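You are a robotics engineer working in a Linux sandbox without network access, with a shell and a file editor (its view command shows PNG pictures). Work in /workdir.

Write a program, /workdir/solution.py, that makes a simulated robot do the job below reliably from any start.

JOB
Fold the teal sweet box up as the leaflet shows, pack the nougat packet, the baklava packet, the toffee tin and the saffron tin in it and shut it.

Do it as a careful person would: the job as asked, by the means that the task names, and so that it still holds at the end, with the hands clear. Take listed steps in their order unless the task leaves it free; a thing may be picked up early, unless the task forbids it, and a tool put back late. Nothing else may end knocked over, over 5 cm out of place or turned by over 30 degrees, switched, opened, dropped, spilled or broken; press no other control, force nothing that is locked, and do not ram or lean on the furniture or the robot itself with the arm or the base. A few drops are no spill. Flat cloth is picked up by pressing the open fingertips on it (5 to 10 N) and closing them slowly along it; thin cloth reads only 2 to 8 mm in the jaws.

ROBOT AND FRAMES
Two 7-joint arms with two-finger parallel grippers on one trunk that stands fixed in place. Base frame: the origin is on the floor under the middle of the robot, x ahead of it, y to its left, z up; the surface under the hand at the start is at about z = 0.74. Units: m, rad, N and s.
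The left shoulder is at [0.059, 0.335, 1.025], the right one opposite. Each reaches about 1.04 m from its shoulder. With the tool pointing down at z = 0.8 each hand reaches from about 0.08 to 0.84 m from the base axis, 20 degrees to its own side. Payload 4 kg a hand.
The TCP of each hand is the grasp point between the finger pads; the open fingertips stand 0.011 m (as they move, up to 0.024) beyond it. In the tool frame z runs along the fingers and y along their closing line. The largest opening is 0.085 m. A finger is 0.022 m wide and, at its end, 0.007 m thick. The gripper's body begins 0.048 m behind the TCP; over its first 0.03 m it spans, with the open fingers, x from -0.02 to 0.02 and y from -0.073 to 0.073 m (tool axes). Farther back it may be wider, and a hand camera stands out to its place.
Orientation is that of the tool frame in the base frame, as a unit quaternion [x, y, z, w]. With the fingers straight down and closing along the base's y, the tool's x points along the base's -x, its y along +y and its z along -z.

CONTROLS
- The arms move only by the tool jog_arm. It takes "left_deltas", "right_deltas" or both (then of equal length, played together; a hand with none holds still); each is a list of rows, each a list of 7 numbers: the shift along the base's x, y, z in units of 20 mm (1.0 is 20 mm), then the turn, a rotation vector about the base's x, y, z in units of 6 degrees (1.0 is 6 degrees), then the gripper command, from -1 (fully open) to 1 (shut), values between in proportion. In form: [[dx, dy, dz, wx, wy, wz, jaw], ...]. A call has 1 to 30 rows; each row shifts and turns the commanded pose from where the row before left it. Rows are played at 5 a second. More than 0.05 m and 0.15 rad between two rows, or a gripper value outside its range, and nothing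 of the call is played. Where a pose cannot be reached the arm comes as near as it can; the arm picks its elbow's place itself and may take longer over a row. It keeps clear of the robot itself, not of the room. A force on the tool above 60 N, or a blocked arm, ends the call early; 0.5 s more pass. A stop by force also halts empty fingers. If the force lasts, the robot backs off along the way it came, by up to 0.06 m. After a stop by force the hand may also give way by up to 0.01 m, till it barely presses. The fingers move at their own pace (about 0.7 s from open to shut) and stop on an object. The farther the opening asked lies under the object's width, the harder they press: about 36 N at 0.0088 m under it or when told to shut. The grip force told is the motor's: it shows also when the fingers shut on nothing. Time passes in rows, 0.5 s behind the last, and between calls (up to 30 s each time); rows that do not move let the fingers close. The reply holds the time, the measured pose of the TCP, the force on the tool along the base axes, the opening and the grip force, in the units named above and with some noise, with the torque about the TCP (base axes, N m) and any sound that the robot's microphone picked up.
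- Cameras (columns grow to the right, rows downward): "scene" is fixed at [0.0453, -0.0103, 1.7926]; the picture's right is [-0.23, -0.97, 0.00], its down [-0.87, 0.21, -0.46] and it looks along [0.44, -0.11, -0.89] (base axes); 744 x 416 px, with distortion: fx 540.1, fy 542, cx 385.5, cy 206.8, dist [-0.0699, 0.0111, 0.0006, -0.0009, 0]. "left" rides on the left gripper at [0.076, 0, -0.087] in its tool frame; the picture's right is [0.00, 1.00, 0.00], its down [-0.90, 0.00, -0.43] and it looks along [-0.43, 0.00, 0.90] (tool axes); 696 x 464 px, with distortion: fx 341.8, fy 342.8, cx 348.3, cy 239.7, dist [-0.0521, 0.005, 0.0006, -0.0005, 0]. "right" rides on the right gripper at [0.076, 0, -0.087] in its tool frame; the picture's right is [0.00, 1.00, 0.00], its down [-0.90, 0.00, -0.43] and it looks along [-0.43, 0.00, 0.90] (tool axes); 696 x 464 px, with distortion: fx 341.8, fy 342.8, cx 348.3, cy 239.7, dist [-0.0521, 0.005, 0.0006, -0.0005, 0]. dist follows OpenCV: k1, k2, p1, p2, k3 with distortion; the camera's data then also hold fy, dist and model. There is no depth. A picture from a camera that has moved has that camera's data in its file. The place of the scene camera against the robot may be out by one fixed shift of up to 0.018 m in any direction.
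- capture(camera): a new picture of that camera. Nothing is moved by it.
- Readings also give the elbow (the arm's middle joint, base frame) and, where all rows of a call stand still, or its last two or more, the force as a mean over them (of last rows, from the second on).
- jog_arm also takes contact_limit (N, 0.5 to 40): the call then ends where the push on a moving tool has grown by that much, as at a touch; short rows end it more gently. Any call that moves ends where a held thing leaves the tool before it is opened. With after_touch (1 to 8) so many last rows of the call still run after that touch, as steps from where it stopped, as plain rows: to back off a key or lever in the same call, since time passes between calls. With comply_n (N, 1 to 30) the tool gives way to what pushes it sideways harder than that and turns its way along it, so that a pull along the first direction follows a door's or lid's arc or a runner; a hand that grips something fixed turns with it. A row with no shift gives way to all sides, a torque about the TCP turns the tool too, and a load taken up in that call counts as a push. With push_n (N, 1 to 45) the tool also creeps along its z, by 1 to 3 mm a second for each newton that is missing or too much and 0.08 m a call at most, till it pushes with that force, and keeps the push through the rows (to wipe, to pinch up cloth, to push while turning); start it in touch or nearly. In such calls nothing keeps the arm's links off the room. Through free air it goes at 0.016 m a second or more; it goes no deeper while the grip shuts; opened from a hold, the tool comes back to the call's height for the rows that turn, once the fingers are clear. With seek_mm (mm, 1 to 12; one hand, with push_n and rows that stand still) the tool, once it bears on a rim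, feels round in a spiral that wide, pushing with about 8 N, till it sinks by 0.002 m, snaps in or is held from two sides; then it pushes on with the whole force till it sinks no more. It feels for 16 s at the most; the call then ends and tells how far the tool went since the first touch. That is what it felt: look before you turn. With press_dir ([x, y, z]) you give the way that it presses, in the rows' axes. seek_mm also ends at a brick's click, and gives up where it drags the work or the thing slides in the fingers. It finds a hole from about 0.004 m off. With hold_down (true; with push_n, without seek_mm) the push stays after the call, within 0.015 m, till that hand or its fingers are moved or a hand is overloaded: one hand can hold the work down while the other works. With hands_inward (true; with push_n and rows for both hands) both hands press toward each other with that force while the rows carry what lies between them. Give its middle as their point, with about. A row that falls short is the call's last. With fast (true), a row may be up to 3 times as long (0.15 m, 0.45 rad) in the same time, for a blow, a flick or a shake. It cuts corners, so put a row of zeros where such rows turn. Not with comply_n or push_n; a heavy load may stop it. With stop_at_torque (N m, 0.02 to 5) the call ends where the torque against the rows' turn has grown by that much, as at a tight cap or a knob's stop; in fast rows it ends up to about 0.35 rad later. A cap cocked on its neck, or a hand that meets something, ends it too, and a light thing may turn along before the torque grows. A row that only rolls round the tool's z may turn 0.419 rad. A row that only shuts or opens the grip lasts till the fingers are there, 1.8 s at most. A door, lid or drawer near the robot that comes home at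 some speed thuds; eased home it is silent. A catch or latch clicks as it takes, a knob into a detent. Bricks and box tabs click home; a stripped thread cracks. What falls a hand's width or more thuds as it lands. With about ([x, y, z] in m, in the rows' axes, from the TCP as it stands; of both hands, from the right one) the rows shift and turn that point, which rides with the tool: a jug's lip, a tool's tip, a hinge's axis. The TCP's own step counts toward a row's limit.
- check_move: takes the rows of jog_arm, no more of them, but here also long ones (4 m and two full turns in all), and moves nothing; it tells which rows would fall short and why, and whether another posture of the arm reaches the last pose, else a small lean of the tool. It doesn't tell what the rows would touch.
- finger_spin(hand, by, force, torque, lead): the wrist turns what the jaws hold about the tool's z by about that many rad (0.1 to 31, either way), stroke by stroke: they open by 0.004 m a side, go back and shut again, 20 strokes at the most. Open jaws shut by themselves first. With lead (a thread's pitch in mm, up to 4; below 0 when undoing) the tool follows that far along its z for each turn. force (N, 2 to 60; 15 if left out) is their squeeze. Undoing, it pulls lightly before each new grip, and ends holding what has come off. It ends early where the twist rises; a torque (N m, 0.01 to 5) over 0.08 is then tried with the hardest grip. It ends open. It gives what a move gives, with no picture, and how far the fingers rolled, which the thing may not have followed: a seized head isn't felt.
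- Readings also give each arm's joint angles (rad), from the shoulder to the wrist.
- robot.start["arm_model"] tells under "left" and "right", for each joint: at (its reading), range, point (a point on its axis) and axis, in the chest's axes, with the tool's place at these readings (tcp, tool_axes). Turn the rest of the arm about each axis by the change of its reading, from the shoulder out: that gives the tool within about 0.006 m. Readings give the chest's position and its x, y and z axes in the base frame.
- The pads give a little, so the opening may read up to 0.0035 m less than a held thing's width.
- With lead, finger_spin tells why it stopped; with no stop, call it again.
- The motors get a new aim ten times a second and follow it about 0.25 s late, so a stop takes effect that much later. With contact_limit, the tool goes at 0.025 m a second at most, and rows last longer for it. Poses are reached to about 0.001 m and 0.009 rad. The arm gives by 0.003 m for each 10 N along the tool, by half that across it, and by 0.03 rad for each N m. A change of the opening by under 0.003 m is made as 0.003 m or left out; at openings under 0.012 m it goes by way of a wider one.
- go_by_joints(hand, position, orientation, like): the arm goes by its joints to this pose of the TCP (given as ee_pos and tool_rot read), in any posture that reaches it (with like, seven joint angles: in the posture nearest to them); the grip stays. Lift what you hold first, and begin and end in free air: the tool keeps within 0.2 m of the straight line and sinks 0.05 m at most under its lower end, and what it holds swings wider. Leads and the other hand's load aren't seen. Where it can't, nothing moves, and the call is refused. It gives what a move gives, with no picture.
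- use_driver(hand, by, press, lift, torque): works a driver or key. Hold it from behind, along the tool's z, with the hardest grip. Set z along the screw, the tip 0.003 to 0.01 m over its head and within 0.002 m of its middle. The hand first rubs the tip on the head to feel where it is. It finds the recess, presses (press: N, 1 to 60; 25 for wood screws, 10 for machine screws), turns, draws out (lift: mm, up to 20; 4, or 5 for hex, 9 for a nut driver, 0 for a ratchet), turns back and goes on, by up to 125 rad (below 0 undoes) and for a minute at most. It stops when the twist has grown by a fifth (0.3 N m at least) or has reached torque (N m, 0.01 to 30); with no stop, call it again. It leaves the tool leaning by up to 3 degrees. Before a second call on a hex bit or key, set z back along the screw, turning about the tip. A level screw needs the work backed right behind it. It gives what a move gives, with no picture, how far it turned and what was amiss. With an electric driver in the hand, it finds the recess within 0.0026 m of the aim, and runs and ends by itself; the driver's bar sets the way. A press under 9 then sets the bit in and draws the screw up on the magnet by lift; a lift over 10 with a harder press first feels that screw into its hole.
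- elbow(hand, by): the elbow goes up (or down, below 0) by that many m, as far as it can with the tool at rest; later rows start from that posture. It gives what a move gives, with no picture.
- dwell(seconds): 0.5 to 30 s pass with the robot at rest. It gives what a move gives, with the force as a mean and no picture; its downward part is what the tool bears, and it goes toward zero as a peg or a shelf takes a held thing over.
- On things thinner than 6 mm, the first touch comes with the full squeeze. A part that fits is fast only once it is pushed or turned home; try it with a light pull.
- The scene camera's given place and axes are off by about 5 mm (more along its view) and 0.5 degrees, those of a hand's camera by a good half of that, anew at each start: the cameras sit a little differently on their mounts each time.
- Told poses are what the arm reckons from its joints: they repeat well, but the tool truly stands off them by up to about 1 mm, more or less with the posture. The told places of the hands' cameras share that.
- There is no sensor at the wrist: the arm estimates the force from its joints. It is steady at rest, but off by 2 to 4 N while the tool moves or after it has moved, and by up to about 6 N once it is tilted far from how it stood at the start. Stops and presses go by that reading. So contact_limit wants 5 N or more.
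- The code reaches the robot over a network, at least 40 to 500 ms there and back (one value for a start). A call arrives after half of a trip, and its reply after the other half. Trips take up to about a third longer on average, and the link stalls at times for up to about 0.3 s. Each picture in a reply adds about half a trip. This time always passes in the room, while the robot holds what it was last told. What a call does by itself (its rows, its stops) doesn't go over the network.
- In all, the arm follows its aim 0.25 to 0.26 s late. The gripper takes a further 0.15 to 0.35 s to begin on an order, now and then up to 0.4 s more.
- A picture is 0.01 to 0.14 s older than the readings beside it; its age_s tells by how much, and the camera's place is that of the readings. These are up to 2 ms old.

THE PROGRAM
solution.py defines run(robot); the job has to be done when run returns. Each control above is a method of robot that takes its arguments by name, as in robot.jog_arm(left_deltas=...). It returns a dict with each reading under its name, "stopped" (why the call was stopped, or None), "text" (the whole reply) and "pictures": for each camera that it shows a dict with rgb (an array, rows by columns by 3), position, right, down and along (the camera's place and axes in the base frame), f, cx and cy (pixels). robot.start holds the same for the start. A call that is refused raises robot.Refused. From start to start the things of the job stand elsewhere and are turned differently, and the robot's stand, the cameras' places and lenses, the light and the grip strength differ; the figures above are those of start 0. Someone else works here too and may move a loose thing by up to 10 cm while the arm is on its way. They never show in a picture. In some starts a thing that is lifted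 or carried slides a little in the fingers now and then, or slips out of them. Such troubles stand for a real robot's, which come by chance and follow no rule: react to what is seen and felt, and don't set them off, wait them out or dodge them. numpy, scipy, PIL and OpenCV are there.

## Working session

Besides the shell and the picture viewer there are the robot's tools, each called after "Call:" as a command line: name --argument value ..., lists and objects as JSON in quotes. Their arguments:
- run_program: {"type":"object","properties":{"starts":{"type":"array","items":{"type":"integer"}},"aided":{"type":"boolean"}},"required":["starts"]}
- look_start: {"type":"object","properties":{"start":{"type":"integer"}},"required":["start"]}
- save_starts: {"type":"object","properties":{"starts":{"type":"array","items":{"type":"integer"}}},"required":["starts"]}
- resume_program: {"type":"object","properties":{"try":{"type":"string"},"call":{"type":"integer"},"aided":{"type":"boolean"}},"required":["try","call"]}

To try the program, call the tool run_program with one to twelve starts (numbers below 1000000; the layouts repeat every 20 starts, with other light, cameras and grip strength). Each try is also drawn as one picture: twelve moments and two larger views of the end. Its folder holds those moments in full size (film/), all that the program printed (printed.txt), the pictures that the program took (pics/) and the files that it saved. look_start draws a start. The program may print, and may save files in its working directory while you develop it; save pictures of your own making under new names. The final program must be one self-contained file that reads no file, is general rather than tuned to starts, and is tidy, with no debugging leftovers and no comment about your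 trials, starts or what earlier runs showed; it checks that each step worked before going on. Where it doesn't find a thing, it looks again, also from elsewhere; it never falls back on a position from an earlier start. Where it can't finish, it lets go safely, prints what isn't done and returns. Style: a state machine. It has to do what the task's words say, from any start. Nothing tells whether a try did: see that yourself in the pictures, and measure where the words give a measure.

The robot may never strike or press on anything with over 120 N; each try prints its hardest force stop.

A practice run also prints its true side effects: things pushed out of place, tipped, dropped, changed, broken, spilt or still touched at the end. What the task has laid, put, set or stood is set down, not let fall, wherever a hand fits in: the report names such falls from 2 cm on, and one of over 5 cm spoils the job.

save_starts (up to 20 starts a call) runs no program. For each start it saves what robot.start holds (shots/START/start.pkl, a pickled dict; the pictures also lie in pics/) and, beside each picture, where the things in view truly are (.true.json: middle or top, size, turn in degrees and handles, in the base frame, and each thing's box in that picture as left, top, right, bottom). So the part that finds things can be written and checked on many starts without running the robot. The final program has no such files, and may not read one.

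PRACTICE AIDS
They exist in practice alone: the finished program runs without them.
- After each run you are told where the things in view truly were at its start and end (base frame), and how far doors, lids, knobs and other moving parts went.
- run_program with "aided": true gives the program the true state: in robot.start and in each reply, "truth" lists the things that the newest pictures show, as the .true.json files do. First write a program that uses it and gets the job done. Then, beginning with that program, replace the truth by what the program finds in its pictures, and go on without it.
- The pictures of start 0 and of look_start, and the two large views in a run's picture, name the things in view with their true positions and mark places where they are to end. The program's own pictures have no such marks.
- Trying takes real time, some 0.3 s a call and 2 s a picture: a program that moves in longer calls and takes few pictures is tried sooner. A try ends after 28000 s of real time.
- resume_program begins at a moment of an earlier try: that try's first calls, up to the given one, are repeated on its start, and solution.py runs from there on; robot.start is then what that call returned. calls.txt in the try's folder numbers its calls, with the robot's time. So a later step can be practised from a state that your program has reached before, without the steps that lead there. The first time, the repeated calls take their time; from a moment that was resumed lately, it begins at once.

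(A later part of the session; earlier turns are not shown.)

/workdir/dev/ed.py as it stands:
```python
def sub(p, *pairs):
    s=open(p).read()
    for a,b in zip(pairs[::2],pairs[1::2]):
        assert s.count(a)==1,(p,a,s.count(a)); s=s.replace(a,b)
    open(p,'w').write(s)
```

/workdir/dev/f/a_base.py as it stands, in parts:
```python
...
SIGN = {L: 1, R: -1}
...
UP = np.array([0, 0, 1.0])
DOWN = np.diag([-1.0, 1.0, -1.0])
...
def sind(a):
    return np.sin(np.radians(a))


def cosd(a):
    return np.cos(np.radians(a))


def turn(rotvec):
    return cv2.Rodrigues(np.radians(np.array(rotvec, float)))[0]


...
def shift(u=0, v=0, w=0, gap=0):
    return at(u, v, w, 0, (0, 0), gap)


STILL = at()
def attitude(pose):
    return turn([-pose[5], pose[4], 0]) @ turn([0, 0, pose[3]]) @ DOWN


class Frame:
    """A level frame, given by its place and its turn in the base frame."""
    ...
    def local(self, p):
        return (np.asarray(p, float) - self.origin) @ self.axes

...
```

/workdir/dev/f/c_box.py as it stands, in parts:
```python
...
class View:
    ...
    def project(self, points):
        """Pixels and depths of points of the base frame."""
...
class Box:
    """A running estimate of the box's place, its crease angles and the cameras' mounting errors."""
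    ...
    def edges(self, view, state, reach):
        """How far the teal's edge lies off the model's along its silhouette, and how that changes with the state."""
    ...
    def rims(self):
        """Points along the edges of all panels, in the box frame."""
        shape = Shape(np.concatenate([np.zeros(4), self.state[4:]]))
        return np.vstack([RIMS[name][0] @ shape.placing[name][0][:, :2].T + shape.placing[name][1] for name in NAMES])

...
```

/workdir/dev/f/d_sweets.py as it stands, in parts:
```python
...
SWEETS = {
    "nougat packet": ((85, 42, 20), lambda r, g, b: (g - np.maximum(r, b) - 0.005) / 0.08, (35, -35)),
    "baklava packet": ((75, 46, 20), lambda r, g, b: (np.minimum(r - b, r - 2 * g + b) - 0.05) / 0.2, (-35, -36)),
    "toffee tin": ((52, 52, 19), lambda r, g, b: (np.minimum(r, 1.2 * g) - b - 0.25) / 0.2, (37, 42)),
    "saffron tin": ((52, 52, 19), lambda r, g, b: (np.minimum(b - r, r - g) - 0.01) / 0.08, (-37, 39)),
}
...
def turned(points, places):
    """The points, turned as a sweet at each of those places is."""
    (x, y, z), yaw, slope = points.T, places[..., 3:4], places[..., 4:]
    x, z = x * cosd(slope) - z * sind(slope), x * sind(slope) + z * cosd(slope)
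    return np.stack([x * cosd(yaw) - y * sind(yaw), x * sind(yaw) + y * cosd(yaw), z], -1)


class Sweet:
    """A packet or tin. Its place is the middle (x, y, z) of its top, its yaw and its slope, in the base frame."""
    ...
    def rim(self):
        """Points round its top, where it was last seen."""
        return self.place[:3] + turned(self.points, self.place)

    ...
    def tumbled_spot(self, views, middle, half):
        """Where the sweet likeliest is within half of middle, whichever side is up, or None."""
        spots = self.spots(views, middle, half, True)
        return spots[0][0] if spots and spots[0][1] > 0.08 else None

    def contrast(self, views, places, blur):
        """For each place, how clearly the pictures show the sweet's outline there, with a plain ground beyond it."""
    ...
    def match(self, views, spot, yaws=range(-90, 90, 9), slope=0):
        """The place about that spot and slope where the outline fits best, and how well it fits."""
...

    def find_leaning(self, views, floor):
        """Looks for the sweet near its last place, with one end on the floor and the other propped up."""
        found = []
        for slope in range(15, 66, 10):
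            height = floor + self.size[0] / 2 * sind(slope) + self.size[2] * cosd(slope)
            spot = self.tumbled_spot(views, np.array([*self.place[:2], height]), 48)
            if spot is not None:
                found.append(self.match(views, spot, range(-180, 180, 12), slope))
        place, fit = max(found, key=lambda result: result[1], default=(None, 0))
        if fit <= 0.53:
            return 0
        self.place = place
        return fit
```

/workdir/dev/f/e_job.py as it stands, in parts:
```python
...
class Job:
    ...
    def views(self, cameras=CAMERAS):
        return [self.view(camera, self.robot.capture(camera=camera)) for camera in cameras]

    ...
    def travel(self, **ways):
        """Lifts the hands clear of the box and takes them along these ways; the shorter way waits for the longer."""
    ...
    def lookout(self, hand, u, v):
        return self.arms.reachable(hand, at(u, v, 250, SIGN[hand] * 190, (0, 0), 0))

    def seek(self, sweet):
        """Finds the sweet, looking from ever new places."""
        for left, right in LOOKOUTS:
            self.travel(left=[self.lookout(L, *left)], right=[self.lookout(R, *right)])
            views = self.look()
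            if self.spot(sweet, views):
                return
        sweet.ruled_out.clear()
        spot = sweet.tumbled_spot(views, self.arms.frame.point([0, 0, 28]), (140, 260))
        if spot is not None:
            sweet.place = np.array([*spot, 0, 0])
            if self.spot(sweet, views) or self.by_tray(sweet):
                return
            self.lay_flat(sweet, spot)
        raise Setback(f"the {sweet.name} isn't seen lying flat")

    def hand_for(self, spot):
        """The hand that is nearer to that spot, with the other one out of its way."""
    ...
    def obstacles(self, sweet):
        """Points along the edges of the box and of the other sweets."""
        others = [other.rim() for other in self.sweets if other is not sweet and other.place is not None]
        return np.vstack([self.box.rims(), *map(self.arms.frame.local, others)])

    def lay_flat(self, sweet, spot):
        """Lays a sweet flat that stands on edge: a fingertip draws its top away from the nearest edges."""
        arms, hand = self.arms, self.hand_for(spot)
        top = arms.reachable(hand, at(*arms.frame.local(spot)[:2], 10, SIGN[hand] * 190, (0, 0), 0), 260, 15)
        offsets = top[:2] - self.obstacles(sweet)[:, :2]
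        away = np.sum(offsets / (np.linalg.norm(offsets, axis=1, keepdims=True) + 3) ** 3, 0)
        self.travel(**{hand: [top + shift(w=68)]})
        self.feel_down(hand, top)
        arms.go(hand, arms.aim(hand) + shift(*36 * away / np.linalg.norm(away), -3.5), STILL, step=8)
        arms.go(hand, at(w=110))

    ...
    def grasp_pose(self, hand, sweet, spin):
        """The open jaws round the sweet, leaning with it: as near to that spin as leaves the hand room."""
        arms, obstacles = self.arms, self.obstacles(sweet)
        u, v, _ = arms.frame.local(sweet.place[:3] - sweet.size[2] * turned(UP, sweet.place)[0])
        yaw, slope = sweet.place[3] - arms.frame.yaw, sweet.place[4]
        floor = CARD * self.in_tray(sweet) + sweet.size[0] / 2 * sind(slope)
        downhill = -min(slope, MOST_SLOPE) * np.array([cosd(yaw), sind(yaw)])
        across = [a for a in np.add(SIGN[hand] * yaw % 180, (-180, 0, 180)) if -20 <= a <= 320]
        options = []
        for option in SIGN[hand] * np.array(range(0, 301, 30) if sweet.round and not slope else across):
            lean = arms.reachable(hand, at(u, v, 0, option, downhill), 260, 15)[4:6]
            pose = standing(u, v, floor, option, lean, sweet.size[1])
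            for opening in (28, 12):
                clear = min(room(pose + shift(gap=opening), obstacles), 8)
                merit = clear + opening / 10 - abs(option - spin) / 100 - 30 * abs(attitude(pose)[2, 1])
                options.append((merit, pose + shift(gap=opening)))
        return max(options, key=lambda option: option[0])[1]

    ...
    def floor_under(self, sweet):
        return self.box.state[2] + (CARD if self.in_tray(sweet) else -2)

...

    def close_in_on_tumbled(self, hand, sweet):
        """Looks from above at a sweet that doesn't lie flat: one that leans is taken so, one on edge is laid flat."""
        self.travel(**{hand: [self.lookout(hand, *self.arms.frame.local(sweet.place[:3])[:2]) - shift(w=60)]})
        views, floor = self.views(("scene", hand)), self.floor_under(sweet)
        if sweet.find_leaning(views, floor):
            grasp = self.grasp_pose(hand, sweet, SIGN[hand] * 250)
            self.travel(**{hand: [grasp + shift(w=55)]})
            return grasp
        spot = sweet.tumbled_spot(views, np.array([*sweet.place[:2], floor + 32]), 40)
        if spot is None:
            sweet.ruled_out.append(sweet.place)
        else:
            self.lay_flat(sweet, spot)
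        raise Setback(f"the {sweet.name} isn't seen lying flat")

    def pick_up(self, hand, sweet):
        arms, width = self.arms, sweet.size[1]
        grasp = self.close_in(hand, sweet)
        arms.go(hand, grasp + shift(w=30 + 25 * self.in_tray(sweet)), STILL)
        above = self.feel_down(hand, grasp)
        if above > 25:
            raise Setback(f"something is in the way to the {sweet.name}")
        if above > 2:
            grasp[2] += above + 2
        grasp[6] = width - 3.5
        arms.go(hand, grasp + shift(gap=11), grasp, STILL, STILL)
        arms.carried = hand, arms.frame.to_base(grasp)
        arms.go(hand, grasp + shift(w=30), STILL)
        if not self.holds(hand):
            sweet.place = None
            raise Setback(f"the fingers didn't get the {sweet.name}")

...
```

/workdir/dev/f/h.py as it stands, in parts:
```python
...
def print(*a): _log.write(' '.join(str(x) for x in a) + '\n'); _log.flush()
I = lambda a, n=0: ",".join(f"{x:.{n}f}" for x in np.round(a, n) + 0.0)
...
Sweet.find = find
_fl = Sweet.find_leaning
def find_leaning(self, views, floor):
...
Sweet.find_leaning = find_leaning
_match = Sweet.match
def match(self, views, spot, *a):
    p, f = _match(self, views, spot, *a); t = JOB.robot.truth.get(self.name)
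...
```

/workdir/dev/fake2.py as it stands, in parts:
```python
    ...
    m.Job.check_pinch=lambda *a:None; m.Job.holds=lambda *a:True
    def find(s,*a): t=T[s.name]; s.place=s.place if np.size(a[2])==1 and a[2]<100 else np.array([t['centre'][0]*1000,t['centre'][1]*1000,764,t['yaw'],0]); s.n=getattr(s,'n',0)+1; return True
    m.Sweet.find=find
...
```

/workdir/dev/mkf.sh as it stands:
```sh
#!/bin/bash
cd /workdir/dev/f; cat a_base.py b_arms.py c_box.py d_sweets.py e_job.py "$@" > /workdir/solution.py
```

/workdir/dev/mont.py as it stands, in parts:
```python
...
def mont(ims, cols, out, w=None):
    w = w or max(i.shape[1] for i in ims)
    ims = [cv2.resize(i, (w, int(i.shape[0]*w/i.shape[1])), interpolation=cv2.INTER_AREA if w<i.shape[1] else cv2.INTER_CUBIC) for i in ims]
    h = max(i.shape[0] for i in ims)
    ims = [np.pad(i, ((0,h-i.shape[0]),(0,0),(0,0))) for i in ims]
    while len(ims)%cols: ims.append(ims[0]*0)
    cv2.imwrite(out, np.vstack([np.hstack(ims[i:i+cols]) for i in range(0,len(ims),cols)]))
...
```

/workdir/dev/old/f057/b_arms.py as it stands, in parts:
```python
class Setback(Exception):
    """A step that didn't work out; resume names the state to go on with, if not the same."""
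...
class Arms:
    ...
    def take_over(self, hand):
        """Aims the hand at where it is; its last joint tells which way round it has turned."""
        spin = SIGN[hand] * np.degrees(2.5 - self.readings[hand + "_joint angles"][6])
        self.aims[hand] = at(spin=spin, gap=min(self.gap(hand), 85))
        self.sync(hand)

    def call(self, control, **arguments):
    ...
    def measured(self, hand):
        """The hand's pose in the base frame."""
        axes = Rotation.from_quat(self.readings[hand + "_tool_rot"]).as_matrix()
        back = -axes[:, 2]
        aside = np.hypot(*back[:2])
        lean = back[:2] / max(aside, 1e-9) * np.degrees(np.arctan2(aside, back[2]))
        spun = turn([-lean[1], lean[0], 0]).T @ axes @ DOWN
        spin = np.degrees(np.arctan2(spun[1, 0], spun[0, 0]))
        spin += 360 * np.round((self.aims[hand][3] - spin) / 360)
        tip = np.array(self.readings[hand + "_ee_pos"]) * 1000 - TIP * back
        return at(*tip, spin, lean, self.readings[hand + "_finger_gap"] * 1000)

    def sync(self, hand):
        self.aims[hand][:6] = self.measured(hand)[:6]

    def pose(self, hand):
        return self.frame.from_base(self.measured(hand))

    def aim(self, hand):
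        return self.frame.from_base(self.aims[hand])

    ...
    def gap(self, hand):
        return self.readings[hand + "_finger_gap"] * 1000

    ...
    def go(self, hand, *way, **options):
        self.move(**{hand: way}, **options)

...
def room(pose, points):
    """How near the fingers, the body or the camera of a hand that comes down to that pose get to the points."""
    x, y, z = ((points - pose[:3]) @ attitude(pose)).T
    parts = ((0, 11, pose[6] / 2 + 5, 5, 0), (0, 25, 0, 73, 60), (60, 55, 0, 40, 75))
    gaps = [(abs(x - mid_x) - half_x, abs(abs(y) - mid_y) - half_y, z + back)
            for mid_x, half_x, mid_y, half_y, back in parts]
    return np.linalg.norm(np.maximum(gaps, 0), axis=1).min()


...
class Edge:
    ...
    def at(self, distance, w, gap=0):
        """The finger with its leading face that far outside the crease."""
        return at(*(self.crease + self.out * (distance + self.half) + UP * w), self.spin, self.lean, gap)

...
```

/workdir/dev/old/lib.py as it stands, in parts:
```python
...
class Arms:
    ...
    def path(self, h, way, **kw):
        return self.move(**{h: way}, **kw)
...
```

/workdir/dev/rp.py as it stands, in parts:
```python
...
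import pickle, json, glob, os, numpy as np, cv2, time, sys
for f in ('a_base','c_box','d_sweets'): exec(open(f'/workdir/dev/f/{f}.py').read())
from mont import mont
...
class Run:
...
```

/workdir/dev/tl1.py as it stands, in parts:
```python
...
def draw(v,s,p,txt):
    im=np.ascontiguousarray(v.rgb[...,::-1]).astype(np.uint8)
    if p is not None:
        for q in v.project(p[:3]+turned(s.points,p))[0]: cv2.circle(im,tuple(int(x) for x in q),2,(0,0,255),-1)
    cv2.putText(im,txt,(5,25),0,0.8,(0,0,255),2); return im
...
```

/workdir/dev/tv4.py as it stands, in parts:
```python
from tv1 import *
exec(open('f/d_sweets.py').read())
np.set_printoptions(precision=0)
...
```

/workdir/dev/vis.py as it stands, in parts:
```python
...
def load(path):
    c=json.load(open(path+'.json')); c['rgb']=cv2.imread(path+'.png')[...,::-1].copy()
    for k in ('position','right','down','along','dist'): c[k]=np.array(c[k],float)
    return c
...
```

```bash
cd /workdir/dev; sed -n '/^class Box/,/^def limbs/p' f/c_box.py | sed -n '/def follow/,/def height_along/p' | head -80; sed -n '/def search/,/return/p' f/c_box.py
```

```text
    def follow(self, views, expected):
        """Brings the estimate up to date after a step that should have left these crease angles."""
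        for name, angle in self.firm.items():
            self[name] = angle
        before = self.state.copy()
        for name, angle in expected.items():
            self[name] = angle
        for index, spread in ((0, 12), (1, 12), (3, 3)):
            self.loosen(index, spread)
        for name, index in ANGLE.items():
            spread = 10 if name in expected else 4 if abs(self[name]) > 3 else 0.7
            self.loosen(index, 0.7 if name in self.firm else spread)
        goal, covariance, tries = self.state, self.covariance, []
        for half, yaws in ((0, ()), (132, range(-36, 37, 4))):
            self.state, self.covariance = goal.copy(), covariance
            if half:
                self.search(views, half, yaws)
            if expected:
                undone = (before - goal) * (np.arange(len(goal)) >= 4)
                share = max((0, 0.25, 0.5, 0.75, 1, -0.2),
                            key=lambda f: self.agreement(views, self.state + f * undone) - 250 * abs(f))
                self.state = self.state + share * undone
            if self["back wall"] > 5:
                self.search_lid(views)
            good, count = self.fit(views)
            tries.append((good, count, self.state, self.covariance))
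            if good > max(40, 0.62 * count):
                break
        good, count, self.state, self.covariance = max(tries, key=lambda result: result[0])
        if good < max(25, 0.35 * count):
            self.state, self.covariance = before, covariance
            return False
        return True

    def search_lid(self, views):
        """The raised lid swings freely: tries its angles all over, and keeps a pair that matches clearly better."""
        indices = [ANGLE["back wall"], ANGLE["lid"]]

        def posed(angles):
            state = self.state.copy()
            state[indices] = angles
            return state
        pairs = [(15, 0), (30, 0), (30, 15), (42, 20), (42, 40), (53, 57),
                 (65, 35), (70, 70), (88, 45), (88, 72), (89, 92)]
        best = max(pairs, key=lambda pair: self.agreement(views, posed(pair)))
        best = max((np.add(best, (a, b)) for a in (-7, 0, 7) for b in (-8, 0, 8)),
                   key=lambda pair: self.agreement(views, posed(pair)))
        if self.agreement(views, posed(best)) > self.agreement(views, self.state) + 600:
            self.state, self.covariance = posed(best), self.covariance.copy()
            for index in indices:
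                self.loosen(index, 10)

    def take_height(self, z, spread=0.4):
        """Corrects the estimate by a touch of the mat."""
        gain = self.covariance[:, 2] / (self.covariance[2, 2] + spread ** 2)
        self.state = self.state + gain * (z - self.state[2])
        self.covariance = self.covariance - np.outer(gain, self.covariance[2])

    def end_calibration(self):
        for index in (2, *range(18, 36)):
            self.loosen(index, 0)

    def rims(self):
        """Points along the edges of all panels, in the box frame."""
        shape = Shape(np.concatenate([np.zeros(4), self.state[4:]]))
        return np.vstack([RIMS[name][0] @ shape.placing[name][0][:, :2].T + shape.placing[name][1] for name in NAMES])

    def height_along(self, way):
    def search_lid(self, views):
        """The raised lid swings freely: tries its angles all over, and keeps a pair that matches clearly better."""
        indices = [ANGLE["back wall"], ANGLE["lid"]]

        def posed(angles):
            state = self.state.copy()
            state[indices] = angles
            return state
    def search(self, views, half, yaws):
        """Moves the estimate to where the box's shape matches the teal best, within half of where it is."""
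        step, best = 6, (-np.inf, None)
        middle = self.state[:3] + 10 * UP
        votes = [view.plan(view.vote, middle, 372 + half // step * step, step) for view in views]
        for yaw in yaws:
            state = self.state + np.eye(36)[3] * yaw
            shape = Shape(state)
            outlines = [view.plan(shape.silhouette(view).astype(np.float32), middle, 372, step) for view in views]
            match = sum(cv2.matchTemplate(vote, outline, cv2.TM_CCORR) for vote, outline in zip(votes, outlines))
            state[:2] += (np.array(np.unravel_index(match.argmax(), match.shape)) - half // step) * step
            best = max(best, (match.max(), state), key=lambda pair: pair[0])
        self.state = best[1]


def limbs(readings, own=None):
    """Balls (x, y, z, radius) that cover the robot's arms and hands."""
    balls = []
    for hand in HANDS:
        axes = Rotation.from_quat(readings[hand + "_tool_rot"]).as_matrix()
        tcp, elbow = (np.array(readings[hand + key]) * 1000 for key in ("_ee_pos", "_elbow"))
        half = readings[hand + "_finger_gap"] * 500

        def tool(x, y, z, radius):
            return [*(tcp + axes @ (x, y, z)), radius]
```

```bash
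cd /workdir/dev; for s in 1062 1065; do echo $s; awk '/DROP saffron/{f=1} f' ../runs/060_start$s/log.txt | grep "LEAN\|feel_down\|lay_flat\|FIND" | awk '/FIND/{l=$0; next} /LEAN/{n=split(l,a,"true"); print "true" a[n]} {print}' | cut -c1-70 | head -18; done; echo 1060; awk '/DROP saffron/{f=1} f' ../runs/060_start1060/log.txt | grep "pick_up\|feel_down\|Setb\|STOP\|let_go\|HELD" | cut -c1-100 | head -24; echo 1063;  awk '/DROP bakl/{f=1} f' ../runs/060_start1063/log.txt | grep "pick_up\|feel_down\|Setb" | cut -c1-100 | head -5
cat > tl5.py <<'EOF'
from tl1 import *
res=[]
for d in sorted(glob.glob('/workdir/runs/06*')+glob.glob('/workdir/runs/056*')):
    r=Run(os.path.basename(d))
    for n,(p,cam,rd) in r.cap.items():
        for h in HANDS:
            axes=Rotation.from_quat(rd[h+'_tool_rot']).as_matrix(); back=-axes[:,2]; aside=np.hypot(*back[:2]); lean=back[:2]/max(aside,1e-9)*np.degrees(np.arctan2(aside,back[2]))
            sp=turn([-lean[1],lean[0],0]).T@axes@DOWN; spin=np.degrees(np.arctan2(sp[1,0],sp[0,0]))
            res.append((SIGN[h]*((SIGN[h]*np.degrees(2.5-rd[h+'_joint angles'][6])-spin+180)%360-180),h==L))
res=np.array(res)
for k in (1,0): print(np.percentile(res[res[:,1]==k,0],[0,1,50,99,100]))
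EOF
python3 tl5.py
```

```text
1062
true -69,39,29 y-88.0 t90
  LEAN 0 f0.49 -79,46,28 0,0
 371 t549 feel_down l -71,55,52 d0,0,0 F0,0,2 
 372 t551 lay_flat l -70,16,53 d0,-3,5 F-3,0,8 
 373 t552 lay_flat l -70,18,110 d0,-1,0 F0,0,-1 
true -69,17,29 y-88.0 t90
  LEAN 0 f0.41 -82,3,15 0,0
 392 t581 feel_down l -74,10,53 d0,0,0 F-1,0,0 
 393 t583 lay_flat l -50,-16,50 d0,0,0 F-2,1,-1 
 394 t585 lay_flat l -49,-16,110 d0,0,0 F-1,-1,-1 
true -69,21,28 y-88.0 t90
  LEAN 0 f0.44 -76,10,28 0,0
 422 t626 feel_down l -71,9,53 d0,0,0 F0,1,-2 
 423 t628 lay_flat l -77,-26,49 d-1,1,0 F-1,0,0 
 424 t629 lay_flat l -78,-26,111 d-2,0,1 F0,0,0 
true -69,21,28 y-88.0 t90
  LEAN 0 f0.43 -76,10,28 0,0
 452 t668 feel_down l -71,8,53 d0,0,0 F0,0,0 
1065
true -72,52,30 y82.0 t90
  LEAN 0 f0.36 -78,45,19 0,0
 418 t659 feel_down l -82,53,53 d0,0,0 F0,1,2 
 419 t661 lay_flat l -75,17,50 d0,0,0 F0,2,1 
 420 t662 lay_flat l -75,18,111 d0,0,1 F0,1,1 
true -73,46,30 y83.0 t90
  LEAN 0 f0.36 -81,39,17 0,0
 441 t697 feel_down l -81,50,53 d0,0,0 F-2,1,2 
 442 t698 lay_flat l -74,13,53 d0,-1,4 F-2,0,8 
 443 t700 lay_flat l -74,15,110 d0,1,0 F-1,0,1 
true -75,20,30 y-94.0 t90
  LEAN 0 f0.33 -93,33,19 0,0
 458 t726 feel_down l -83,9,53 d0,0,0 F-1,0,1 
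 459 t728 lay_flat l -49,2,49 d-1,0,-1 F-1,0,0 
 460 t729 lay_flat l -49,2,110 d-1,1,0 F-1,1,-1 
true -48,30,23 y-23.0 t156
  LEAN 0.619733989238739 f0.62 -48,34,33 -90,26
 478 t760 feel_down l -48,23,18 d0,0,0 F0,1,3 g63.7/0 
1060
Setback in packing the sweets: dropped on purpose
 491 t772 pick_up l -25,42,57 d0,0,0 F0,-1,0 g80.5/0 
   STOP stopped in row 2 (left hand): the force on the tool changed by as much as was asked; the com
 492 t775 feel_down l -25,42,9 d0,0,0 F0,0,1 g80.5/0 
 493 t777 pick_up l -21,41,18 d4,-1,6 F2,1,11 g50.5/5 
 494 t778 pick_up l -26,42,41 d-1,0,0 F0,1,0 g48.5/0 
Setback in packing the sweets: the fingers didn't get the saffron tin
 507 t794 pick_up l -23,43,57 d0,0,0 F-1,0,0 g80.0/0 
   STOP stopped in row 2 (left hand): the force on the tool changed by as much as was asked; the com
 508 t797 feel_down l -23,43,10 d0,0,0 F-1,0,2 g80.5/0 
 509 t799 pick_up l -23,41,18 d0,-2,6 F-2,2,11 g50.0/4 
 510 t800 pick_up l -23,43,41 d0,0,0 F0,0,0 g48.5/0 
Setback in packing the sweets: the fingers didn't get the saffron tin
 525 t818 pick_up l -27,40,57 d0,0,0 F1,0,0 g64.5/0 
   STOP stopped in row 2 (left hand): the force on the tool changed by as much as was asked; the com
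 526 t821 feel_down l -26,40,4 d0,0,0 F-1,0,2 g64.8/0 
 527 t823 pick_up l -28,40,6 d-1,0,0 F0,1,1 g52.0/18 
 528 t824 pick_up l -27,40,36 d0,0,0 F-1,0,-1 g52.0/17 
  HELD saf seen -0.8,1.5,-2.0 f0.36 true -1.0,0.3,-2.6 t180
   STOP stopped in row 2 (left hand): the force on the tool changed by as much as was asked; the com
 533 t832 feel_down l -35,38,12 d0,0,0 F0,0,2 g52.0/18 
 534 t835 let_go l -36,38,110 d-1,0,0 F0,0,0 g60.7/0 
   STOP stopped in row 1 (right hand): the force on the tool changed by as much as was asked; the co
 548 t861 feel_down r -70,-42,64 d0,0,0 F0,-2,0 
1063
Setback in packing the sweets: dropped on purpose
 276 t408 pick_up l -59,-17,58 d0,-1,0 F0,0,0 g74.8/0 
 277 t410 feel_down l -59,-17,39 d0,0,0 F1,0,3 g74.8/0 
Setback in packing the sweets: something is in the way to the baklava packet
 290 t429 pick_up l -60,-16,58 d0,0,0 F1,0,1 g74.8/0 
[-91.8 -81.3 -43.    3.5  29.4]
[-76.8 -70.2 -26.9  46.8  67.1]
```

```bash
cd /workdir/dev; cat > tl6.py <<'EOF'
"""Replays the leaning searches of a batch: found against true."""
from tl1 import *
from multiprocessing import Pool
def cases(d):
    r=Run(d); out=[]; last=None; caps=sorted(r.cap)
    for e in r.ev:
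        if e[0]!='find' or not e[9] or len(e[2])>1: continue
        nx=[k for k in caps if k>e[1]][:2]
        if len(nx)==2 and nx[0]==e[1]+2 and r.cap[nx[0]][1]=='scene' and r.cap[nx[1]][1]==e[2][0] and nx[1]+1 not in r.cap and e[5]==132:
            key=(e[3],tuple(np.round(np.array(e[9]['centre'])*200)))
            if key!=last: out.append((d,nx[1],e))
            last=key
    return out
def one(a):
    cv2.setNumThreads(1)
    d,n,e=a; r=Run(d); fr=Frame(*e[7][:4]); t=e[9]; c=np.array(t['centre'])*1000
    V=r.views(n,['scene',e[2][0]],e[7],e[8]); s=Sweet(e[3]); s.place=np.array([*c,0,0]); fits=[]; m=s.match
    def mm(*a): x=m(*a); fits.append(x); return x
    s.match=mm; s.find_leaning(V,747); p,f=max(fits,key=lambda x:x[1],default=(np.zeros(5),0))
    cen=p[:3]-s.size[2]/2*turned(UP,p)[0]
    return f"{d[-4:]} {n} {e[3][:3]} t{t['tilt']} y{t['yaw']:.0f} fit {f:.2f} {[round(float(s.contrast([v],p[None],1.2)[0]),2) for v in V]} err {np.round(cen-c)} {p[3:]}", draw(V[1],s,p,f'{d[-4:]} {n} {f:.2f}')[60:360,150:550]
if __name__=='__main__':
    A=sum((cases(os.path.basename(d)) for d in sorted(glob.glob('/workdir/runs/'+sys.argv[1]+'*'))),[])
    with Pool(os.cpu_count()) as P: R_=P.map(one,A)
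    for t,_ in R_: print(t)
    pickle.dump(R_,open('/tmp/tl6.pkl','wb'))
EOF
nproc; time python3 tl6.py 060
```

```text
2
1060 268 bak t44 y143 fit 0.47 [0.0, 0.47] err [ 7. -3.  4.] [144.  66.]
1060 287 bak t39 y146 fit 0.43 [0.43, 0.0] err [-1. 16.  1.] [-12.  65.]
1060 355 tof t90 y-1 fit 0.45 [0.45, 0.0] err [-1.  8.  1.] [48. 63.]
1060 393 bak t39 y147 fit 0.44 [0.26, 0.45] err [ 24. -14.   3.] [-36.  65.]
1061 268 bak t41 y143 fit 0.50 [0.0, 0.5] err [ 7. -1.  5.] [142.  57.]
1062 225 nou t44 y88 fit 0.60 [0.6, 0.6] err [ 0. -1.  0.] [88. 44.]
1062 271 bak t53 y-17 fit 0.57 [0.0, 0.57] err [6. 0. 5.] [162.  68.]
1062 312 tof t155 y97 fit 0.57 [0.56, 0.59] err [1. 1. 2.] [-86.  20.]
1062 369 saf t90 y-88 fit 0.49 [0.49, 0.0] err [-0.  0. -1.] [ 0. 62.]
1062 390 saf t90 y-88 fit 0.42 [0.39, 0.04] err [-1.  0.  3.] [14. 62.]
1062 420 saf t90 y-88 fit 0.44 [0.44, 0.0] err [ 0. -0.  0.] [18. 62.]
1062 531 saf t90 y-95 fit 0.40 [0.35, 0.42] err [ 1. -1. -4.] [148.  27.]
1063 339 tof t154 y-64 fit 0.55 [0.53, 0.57] err [ 1. -1.  2.] [-38.  20.]
1065 229 nou t47 y84 fit 0.64 [0.0, 0.64] err [ 1. -1.  1.] [84. 47.]
1065 275 bak t44 y124 fit 0.50 [0.0, 0.5] err [ 10. -11.   3.] [-38.  65.]
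1065 345 tof t90 y-2 fit 0.33 [0.0, 0.33] err [  7. -13. -10.] [112.  12.]
1065 362 tof t154 y-94 fit 0.60 [0.0, 0.6] err [ 1. -0.  4.] [-90.  30.]
1065 416 saf t90 y82 fit 0.36 [0.0, 0.36] err [-11.   8.  -6.] [ 0. 26.]
1065 439 saf t90 y83 fit 0.36 [0.0, 0.36] err [ 1. -1.  2.] [-6. 50.]
1065 456 saf t90 y-94 fit 0.35 [0.0, 0.35] err [-3. -1. -5.] [76. 22.]
1065 475 saf t156 y-23 fit 0.63 [0.0, 0.63] err [ 1. -0.  2.] [-82.  23.]
1066 279 bak t46 y160 fit 0.59 [0.0, 0.59] err [ 7. -2.  1.] [158.  60.]
1069 229 nou t41 y-88 fit 0.58 [0.58, 0.58] err [ 0. -0.  0.] [-88.  40.]
1069 275 bak t49 y-19 fit 0.54 [0.46, 0.53] err [0. 0. 1.] [160.  47.]
1069 370 bak t41 y-14 fit 0.50 [0.48, 0.47] err [-0. -0. -3.] [170.  38.]
1069 408 bak t41 y-14 fit 0.54 [0.54, 0.0] err [-12. -14.   4.] [90. 68.]
1069 525 bak t40 y-12 fit 0.50 [0.46, 0.47] err [-0.  0. -2.] [172.  37.]
1069 601 bak t40 y-11 fit 0.51 [0.51, 0.0] err [-5. 15.  4.] [-4. 65.]
1069 620 bak t39 y-11 fit 0.48 [0.48, 0.0] err [-6. 15.  6.] [-2. 65.]
real	2m28.827s
user	3m58.205s
sys	0m21.465s
```

```bash
cd /workdir/dev; cat > tl7.py <<'EOF'
from tl6 import *
ims=[]
for d,n in (('060_start1060',268),('060_start1061',268),('060_start1065',275),('060_start1069',408)):
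    a=next(c for c in cases(d) if c[1]==n); e=a[2]; r=Run(d); t=e[9]; c=np.array(t['centre'])*1000
    V=r.views(n,['scene',e[2][0]],e[7],e[8]); s=Sweet(e[3]); yaw=t['yaw'] if abs(t['yaw'])>90 else t['yaw']+180
    p=np.array([*c,yaw,t['tilt']]); p[:3]+=10*turned(UP,p)[0]
    print(d,n,e[2],[round(float(s.contrast([v],p[None],1.2)[0]),2) for v in V], s.match(V,p[:3],[yaw],t['tilt']))
    for v,h in zip(V,(40,110)):
        x,y=v.project(p[:3])[0].astype(int); im=cv2.copyMakeBorder(draw(v,s,p if v.name!='scene' else None,''),200,200,200,200,0)
        ims.append(cv2.resize(im[y+200-h:y+200+h,x+200-h:x+200+h],(300,300)))
mont(ims,4,'/workdir/tmp/m.png',300)
EOF
python3 tl7.py
```

```text
060_start1060 268 ['right'] [0.4, 0.46] (array([433.3, -70.4, 792.2, 145. ,  39. ]), np.float64(0.47806831359863283))
060_start1061 268 ['right'] [0.0, 0.33] (array([561.5, -93.9, 790.5, 143. ,  46. ]), np.float64(0.4869176745414734))
060_start1065 275 ['left'] [0.0, 0.23] (array([594.1,  85.2, 793.2, 118. ,  44. ]), np.float64(0.419944703578949))
060_start1069 408 ['left'] [0.46, 0.47] (array([434.1, 152.9, 791.5, 168. ,  38. ]), np.float64(0.4976859542558778))
```

View /workdir/tmp/m.png

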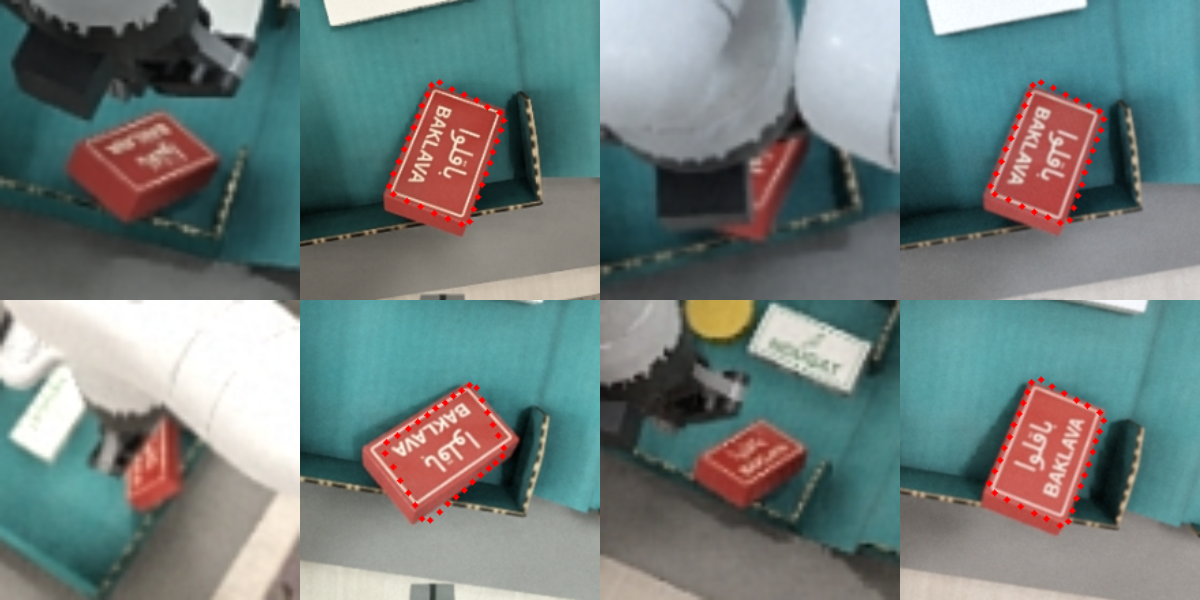

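```bash
cd /workdir/dev; cat > /tmp/e6.py <<'EOF'
import sys,os,re; sys.path.insert(0,'/workdir/dev'); os.chdir('/workdir/dev')
from ed import sub
sub('f/b_arms.py',
'''        """Aims the hand at where it is; its last joint tells which way round it has turned."""
        spin = SIGN[hand] * np.degrees(2.5 - self.readings[hand + "_joint angles"][6])
        self.aims[hand] = at(spin=spin, gap=min(self.gap(hand), 85))
        self.sync(hand)
''','''        """Aims the hand and its jaws at where they are."""
        self.aims[hand] = at(gap=min(self.gap(hand), 85))
        self.sync(hand)
''',
'''        """The hand's pose in the base frame."""
''','''        """The hand's pose in the base frame; the last joint tells which way round it has turned."""
''',
'''        spin += 360 * np.round((self.aims[hand][3] - spin) / 360)
''','''        rough = SIGN[hand] * np.degrees(2.8 - self.readings[hand + "_joint angles"][6])
        spin += 360 * np.round((rough - spin) / 360)
''',
'''    """How near the fingers, the body or the camera of a hand that comes down to that pose get to the points."""
''','''    """How far the jaws, the body and the camera of a hand that comes down to that pose stay clear of the points."""
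''',
'''    parts = ((0, 11, pose[6] / 2 + 5, 5, 0), (0, 25, 0, 73, 60), (60, 55, 0, 40, 75))
    gaps = [(abs(x - mid_x) - half_x, abs(abs(y) - mid_y) - half_y, z + back)
            for mid_x, half_x, mid_y, half_y, back in parts]
    return np.linalg.norm(np.maximum(gaps, 0), axis=1).min()
''','''    parts = ((0, 11, pose[6] / 2 + 10, 0), (0, 25, 73, 60), (60, 55, 40, 75))
    gaps = np.array([(abs(x - mid_x) - half_x, abs(y) - half_y, z + back) for mid_x, half_x, half_y, back in parts])
    return np.min(np.linalg.norm(np.maximum(gaps, 0), axis=1) + np.minimum(gaps.max(1), 0))


def away_from(points, spot):
    """The level way from the nearest of the points to the spot."""
    offsets = spot[:2] - points[:, :2]
    nearest = offsets[np.linalg.norm(offsets, axis=1).argmin()]
    return nearest / max(np.linalg.norm(nearest), 1e-6)
''')
sub('f/e_job.py',
'''a fingertip draws its top away from the nearest edges."""''','''a fingertip draws its top away from the nearest wall."""''',
'''        offsets = top[:2] - self.obstacles(sweet)[:, :2]
        away = np.sum(offsets / (np.linalg.norm(offsets, axis=1, keepdims=True) + 3) ** 3, 0)
''','',
'''shift(*36 * away / np.linalg.norm(away), -3.5)''','''shift(*36 * away_from(self.box.rims(), top), -3.5)''',
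'''    def lay_flat(self, sweet, spot):''','''    def lay_flat(self, spot):''',
'''            self.lay_flat(sweet, spot)
        raise Setback(f"the {sweet.name} isn't seen lying flat")

    def hand_for''','''            self.lay_flat(spot)
        raise Setback(f"the {sweet.name} isn't seen lying flat")

    def hand_for''',
'''            for opening in (28, 12):
                clear = min(room(pose + shift(gap=opening), obstacles), 8)
                merit = clear + opening / 10 - abs(option - spin) / 100 - 30 * abs(attitude(pose)[2, 1])
''','''            for opening, ease in ((28, 2.8), (12, 1.2), (7, -2)):
                clear = room(pose + shift(gap=opening), obstacles)
                merit = min(3 * clear, clear, 8) + ease - abs(option - spin) / 100 - 30 * abs(attitude(pose)[2, 1])
''',
'''        grasp[6] = width - 3.5
        arms.go(hand, grasp + shift(gap=11), grasp, STILL, STILL)
''','''        grasp[6] = width - 3.5
        arms.go(hand, grasp + shift(gap=min(11, arms.aim(hand)[6] - grasp[6])), grasp, STILL, STILL)
''')
s=open('f/e_job.py').read()
a=s.index('    def close_in_on_tumbled('); b=s.index('    def pick_up(')
s=s[:a]+'''    def close_in_on_tumbled(self, hand, sweet):
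        """Looks from above at a sweet that doesn't lie flat: one that leans is taken so, one on edge is laid flat."""
        frame, floor = self.arms.frame, self.floor_under(sweet)
        self.travel(**{hand: [self.lookout(hand, *frame.local(sweet.place[:3])[:2]) - shift(w=60)]})
        views = self.views(("scene", hand))
        spot = sweet.tumbled_spot(views, np.array([*sweet.place[:2], floor + 32]), 40)
        if spot is None:
            sweet.ruled_out.append(sweet.place)
            raise Setback(f"the {sweet.name} isn't where it was seen")
        u, v = -away_from(self.obstacles(sweet), frame.local(spot))
        place, fit = sweet.match_leaning(views, spot, floor, frame.yaw + np.degrees(np.arctan2(v, u)))
        # Where the pictures leave it in doubt, the two ways take turns.
        if fit < (0.42 if self.setbacks["pack"] % 2 else 0.53):
            self.lay_flat(spot)
            raise Setback(f"the {sweet.name} doesn't lie flat")
        sweet.place = place
        grasp = self.grasp_pose(hand, sweet, SIGN[hand] * 250)
        self.travel(**{hand: [grasp + shift(w=55)]})
        return grasp

'''+s[b:]
open('f/e_job.py','w').write(s)
s=open('f/d_sweets.py').read()
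a=s.index('    def find_leaning(')
s=s[:a]+'''    def match_leaning(self, views, spot, floor, uphill):
        """The best place about that spot, and its fit, with one end on the floor and the other raised toward uphill."""
        found = [(None, 0)]
        for slope in range(15, 66, 10):
            height = floor + self.size[0] / 2 * sind(slope) + self.size[2] * cosd(slope)
            middle = self.tumbled_spot(views, np.array([*spot[:2], height]), 32)
            if middle is not None:
                found.append(self.match(views, middle, uphill + np.arange(-72, 73, 12), slope))
        return max(found, key=lambda result: result[1])
'''
open('f/d_sweets.py','w').write(s)
s=open('f/h.py').read()
a=s.index('_fl = Sweet'); b=s.index('_match = Sweet.match\n')
s=s[:a]+'''_fl = Sweet.match_leaning
def match_leaning(self, views, spot, floor, uphill):
    self.fits = []; p, f = _fl(self, views, spot, floor, uphill)
    print(f"  LEAN {p is not None} f{f:.2f}", *([] if p is None else [I(JOB.box.frame.local(p[:3])), I(p[3:])]), "spot", I(JOB.box.frame.local(spot)), I([uphill])); return p, f
Sweet.match_leaning = match_leaning
'''+s[b:]
open('f/h.py','w').write(s)
sub('rp.py',"('a_base','c_box','d_sweets')","('a_base','b_arms','c_box','d_sweets')")
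sub('tl6.py','''    s.match=mm; s.find_leaning(V,747); p,f=max(fits,key=lambda x:x[1],default=(np.zeros(5),0))
''','''    b=Box(); b.state=e[7]; obs=[b.rims()]
    for nm in list(SWEETS)[:list(SWEETS).index(e[3])]:
        o=Sweet(nm); o.place=np.array([*o.slot,23,90,0]); obs.append(o.rim())
    spot=s.tumbled_spot(V,np.array([*c[:2],779]),40); u,v=-away_from(np.vstack(obs),fr.local(spot)); up=fr.yaw+np.degrees(np.arctan2(v,u))
    p,f=s.match_leaning(V,spot,747,up)
''','''{p[3:]}",''','''{p[3:]} spot {np.round(spot-c)[:2]} up {up:.0f}",''')
EOF
python3 /tmp/e6.py; python3 tl6.py 060 | cut -c1-130
```

```text
1060 268 bak t44 y143 fit 0.47 [0.4, 0.5] err [ 1.  0. -1.] [-215.6   40. ] spot [-4.  4.] up -176
1060 287 bak t39 y146 fit 0.43 [0.0, 0.43] err [2. 0. 4.] [150.3  70. ] spot [-4.  4.] up 174
1060 355 tof t90 y-1 fit 0.45 [0.45, 0.0] err [-1.  8.  1.] [48.6 63. ] spot [-4.  4.] up 79
1060 393 bak t39 y147 fit 0.44 [0.0, 0.44] err [ 7. -3.  6.] [-205.1   68. ] spot [-4.  0.] up -179
1061 268 bak t41 y143 fit 0.51 [0.0, 0.51] err [ 7. -1.  5.] [-217.1   56. ] spot [-12.   8.] up -181
1062 225 nou t44 y88 fit 0.60 [0.6, 0.61] err [ 0. -1.  0.] [88.3 44. ] spot [0. 0.] up 86
1062 271 bak t53 y-17 fit 0.56 [0.0, 0.56] err [6. 0. 3.] [-197.3   68. ] spot [0. 0.] up -175
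1062 312 tof t155 y97 fit 0.54 [0.55, 0.53] err [0. 1. 2.] [80.1 20. ] spot [-8. 20.] up 86
1062 369 saf t90 y-88 fit 0.36 [0.45, 0.28] err [-9.  4. -5.] [-109.7   20. ] spot [-4.  8.] up -176
1062 390 saf t90 y-88 fit 0.41 [0.38, 0.04] err [-1.  0.  3.] [14.7 62. ] spot [-4. -8.] up -35
1062 420 saf t90 y-88 fit 0.44 [0.44, 0.0] err [-1. -0.  4.] [17.8 62. ] spot [ -4. -12.] up -34
1062 531 saf t90 y-95 fit 0.43 [0.43, 0.0] err [-4. -4.  2.] [50.8 68. ] spot [ -4. -12.] up -5
1063 339 tof t154 y-64 fit 0.55 [0.52, 0.59] err [ 0. -1.  2.] [-47.2  20. ] spot [  4. -20.] up -37
1065 229 nou t47 y84 fit 0.63 [0.0, 0.63] err [ 1. -1.  1.] [83.9 47. ] spot [-8. 12.] up 108
1065 275 bak t44 y124 fit 0.43 [0.0, 0.43] err [ 8. -7.  1.] [-244.6   54. ] spot [-8.  4.] up -181
1065 345 tof t90 y-2 fit 0.34 [0.0, 0.34] err [  8. -13. -10.] [102.7  12. ] spot [20.  8.] up 87
1065 362 tof t154 y-94 fit 0.55 [0.0, 0.55] err [ 2. -1.  7.] [161.5  40. ] spot [-4. 20.] up 88
1065 416 saf t90 y82 fit 0.33 [0.0, 0.33] err [-10.   8. -12.] [217.8  10. ] spot [-8.  0.] up 174
1065 439 saf t90 y83 fit 0.34 [0.0, 0.34] err [-5. -1. -2.] [181.6  30. ] spot [-8.  4.] up 166
1065 456 saf t90 y-94 fit 0.35 [0.0, 0.35] err [-2. -0. -1.] [200.1  34. ] spot [ -8. -12.] up 166
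1065 475 saf t156 y-23 fit 0.57 [0.0, 0.57] err [ 0. -0.  3.] [162.6  25. ] spot [-8. 16.] up 85
1066 279 bak t46 y160 fit 0.59 [0.0, 0.59] err [ 7. -2.  1.] [-201.3   60. ] spot [-4.  0.] up -181
1069 229 nou t41 y-88 fit 0.58 [0.59, 0.58] err [ 0. -0.  0.] [-88.4  40. ] spot [ 4. -4.] up -84
1069 275 bak t49 y-19 fit 0.54 [0.44, 0.54] err [1. 0. 1.] [161.2  47. ] spot [0. 0.] up 179
1069 370 bak t41 y-14 fit 0.50 [0.48, 0.47] err [-0. -0. -3.] [169.9  38. ] spot [0. 0.] up 182
1069 408 bak t41 y-14 fit 0.50 [0.54, 0.47] err [-2. -1. -8.] [170.8  22. ] spot [0. 0.] up 181
1069 525 bak t40 y-12 fit 0.50 [0.46, 0.47] err [-0.  0. -2.] [172.  37.] spot [-8.  4.] up 176
1069 601 bak t40 y-11 fit 0.48 [0.53, 0.45] err [ 1. -1. -2.] [-187.8   37. ] spot [-4.  0.] up -178
1069 620 bak t39 y-11 fit 0.48 [0.52, 0.45] err [-0. -1. -2.] [-187.6   37. ] spot [-4.  0.] up -178
```

```bash
cd /workdir/dev; python3 - <<'EOF'
from ed import sub
sub('f/d_sweets.py','''        """The best place about that spot, and its fit, with one end on the floor and the other raised toward uphill."""
        found = [(None, 0)]
''','''        """The best place about that spot, and its fit, with one end on the floor and the other propped up.

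        A packet's outline is much the same either way round, so its raised end is taken to point about uphill.
        """
        found, yaws = [(None, 0)], range(-180, 180, 12) if self.round else uphill + np.arange(-72, 73, 12)
''','uphill + np.arange(-72, 73, 12), slope))','yaws, slope))')
sub('f/e_job.py','(0.42 if self.setbacks','(0.4 if self.setbacks')
EOF
./mkf.sh; awk 'length>120' ../solution.py; cat eq.py; python3 -m pyflakes ../solution.py; sed -n 1,45p fake.py
```

```text
"""Rows of the dry run, saved for comparing two builds."""
import sys,pickle
out=sys.argv.pop(1); ROWS=[]
src=open('/workdir/dev/fake2.py').read()
src=src.replace("os.chdir('/workdir/tmp')","os.chdir('/workdir/tmp'); _j=Fake.jog_arm\ndef _jj(s,**k): ROWS.append(k); return _j(s,**k)\nFake.jog_arm=_jj",1)
exec(src); pickle.dump(ROWS,open(out,'wb'))
"""Dry run of solution.py on a contact-free stand-in: checks row limits, counts time."""
import sys, pickle, json, numpy as np, os, importlib.util
from scipy.spatial.transform import Rotation as Rot
class Fake:
    class Refused(Exception): pass
    def __init__(s, k):
        s.start = pickle.load(open(f'/workdir/shots/{k}/start.pkl', 'rb'))
        tr = {}
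        for c in ('scene', 'left', 'right'):
            j = json.load(open(f'/workdir/shots/{k}/pics/000_{c}.true.json'))
            for t in (j if isinstance(j, list) else j.get('things', j.get('truth'))): tr[t['name']] = t
        s.start['truth'] = list(tr.values())
        s.r = dict(s.start); s.r['clock'] = 0.0; s.r['text'] = ''; s.calls = 0
    def jog_arm(s, left_deltas=None, right_deltas=None, **kw):
        r = dict(s.r); n = 0; s.calls += 1
        for h, rows in (('left', left_deltas), ('right', right_deltas)):
            if rows is None: continue
            n = len(rows); assert 1 <= n <= 30
            p = np.array(r[h + '_ee_pos']); q = Rot.from_quat(r[h + '_tool_rot'])
            for w in rows:
                w = np.array(w); assert np.isfinite(w).all(), w
                m = 3 if kw.get('fast') else 1
                m = 2.79 if m == 1 and np.linalg.norm(w[:3]) < 0.01 else m
                assert np.linalg.norm(w[:3]) * .02 <= .05 * m and np.radians(np.linalg.norm(w[3:6]) * 6) <= .15 * m and abs(w[6]) <= 1, w
                p = p + w[:3] * .02; q = Rot.from_rotvec(np.radians(w[3:6] * 6)) * q
            r[h + '_ee_pos'] = list(p); r[h + '_tool_rot'] = list(q.as_quat()); r[h + '_finger_gap'] = (1 - w[6]) * .0425
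        r['clock'] = round(r['clock'] + n * .2 + .65, 1); r['stopped'] = None; s.r = r
        return r
    def go_by_joints(s, hand, position, orientation, like=None):
        s.r = dict(s.r, clock=s.r['clock'] + 4, stopped=None); s.r[hand + '_ee_pos'] = position; s.r[hand + '_tool_rot'] = orientation; return s.r
    def dwell(s, seconds): s.r = dict(s.r, clock=s.r['clock'] + seconds); return s.r
    def elbow(s, hand, by): return s.r
    def capture(s, camera): s.r = dict(s.r, clock=round(s.r['clock'] + .2, 1)); return dict(text='', pictures=s.start['pictures'])
os.chdir('/workdir/tmp')
for k in sys.argv[1:]:
    sp = importlib.util.spec_from_file_location('sol', '/workdir/solution.py'); m = importlib.util.module_from_spec(sp); sp.loader.exec_module(m)
    f = Fake(int(k)); m.run(f); print(k, 'ok', f.r['clock'], f.calls)
python3.13: No module named pyflakes
```

```bash
cd /workdir/dev; python3 - <<'EOF'
from ed import sub
sub('fake.py',"p = p + w[:3] * .02;","j = list(r[h + '_joint angles']); j[6] -= (1 if h == 'left' else -1) * np.radians(w[5] * 6); r[h + '_joint angles'] = j\n                p = p + w[:3] * .02;")
sub('fake2.py',"t['yaw'],0])","t['yaw'],0][:4+hasattr(m,'turned')])","'/workdir/solution.py'","os.environ.get('SOL','/workdir/solution.py')")
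EOF
sed -i "s#glob.glob('/workdir/runs/06\*')+glob.glob('/workdir/runs/056\*')#glob.glob('/workdir/runs/052*')+glob.glob('/workdir/runs/055*')#; s/2\.5-rd/2.8-rd/" tl5.py; python3 tl5.py
python3 - <<'EOF'
import pickle,glob,numpy as np
for p in sorted(glob.glob('/workdir/shots/*/start.pkl')):
    s=pickle.load(open(p,'rb'))
    for h in ('left','right'):
        j=s[h+'_joint angles']; r=np.degrees(2.8-j[6])
        if abs(r)>75: print(p.split('/')[3],h,round(r),j[0],j[4],'untwist' if max(abs(j[0]),abs(j[4]))>1.5 else 'KEPT')
EOF
K=$(seq 0 19); SOL=/workdir/dev/old/f057/solution.py python3 eq.py /tmp/a.pkl $K >/tmp/a.txt; python3 eq.py /tmp/b.pkl $K > /tmp/b.txt; grep -c " ok " /tmp/a.txt /tmp/b.txt; python3 - <<'EOF'
import pickle,numpy as np
a,b=(pickle.load(open(f'/tmp/{x}.pkl','rb')) for x in 'ab'); print(len(a),len(b))
bad=[i for i,(x,y) in enumerate(zip(a,b)) if x.keys()!=y.keys() or any(np.shape(x[k])!=np.shape(y[k]) or not np.allclose(x[k],y[k],atol=1e-6) for k in x)]
print(len(bad),bad[:30])
EOF
```

```text
[-74.2 -64.5 -26.9  18.3  39.5]
[-57.3 -50.1 -14.5  57.5  71.5]
1 right 304 0.447 -0.663 KEPT
1001 right 312 0.686 -0.456 KEPT
1006 left 314 0.586 -0.368 KEPT
1009 left 324 0.41 -0.276 KEPT
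1013 left 324 0.426 -0.29 KEPT
1021 right 316 0.524 -0.361 KEPT
1029 left 321 0.4 -0.311 KEPT
1033 left 320 0.506 -0.372 KEPT
1035 left 311 0.635 -0.471 KEPT
1046 left 320 0.51 -0.379 KEPT
1049 left 317 0.347 -0.274 KEPT
1058 left 319 0.504 -0.377 KEPT
1059 right 299 0.639 -0.627 KEPT
106 left 308 0.552 -0.396 KEPT
109 left 309 0.356 -0.368 KEPT
13 left 319 0.442 -0.333 KEPT
16 right 316 0.464 -0.438 KEPT
18 left 301 0.67 -0.627 KEPT
9 left 305 0.595 -0.375 KEPT
/tmp/a.txt:20
/tmp/b.txt:20
3040 3040
0 []
```

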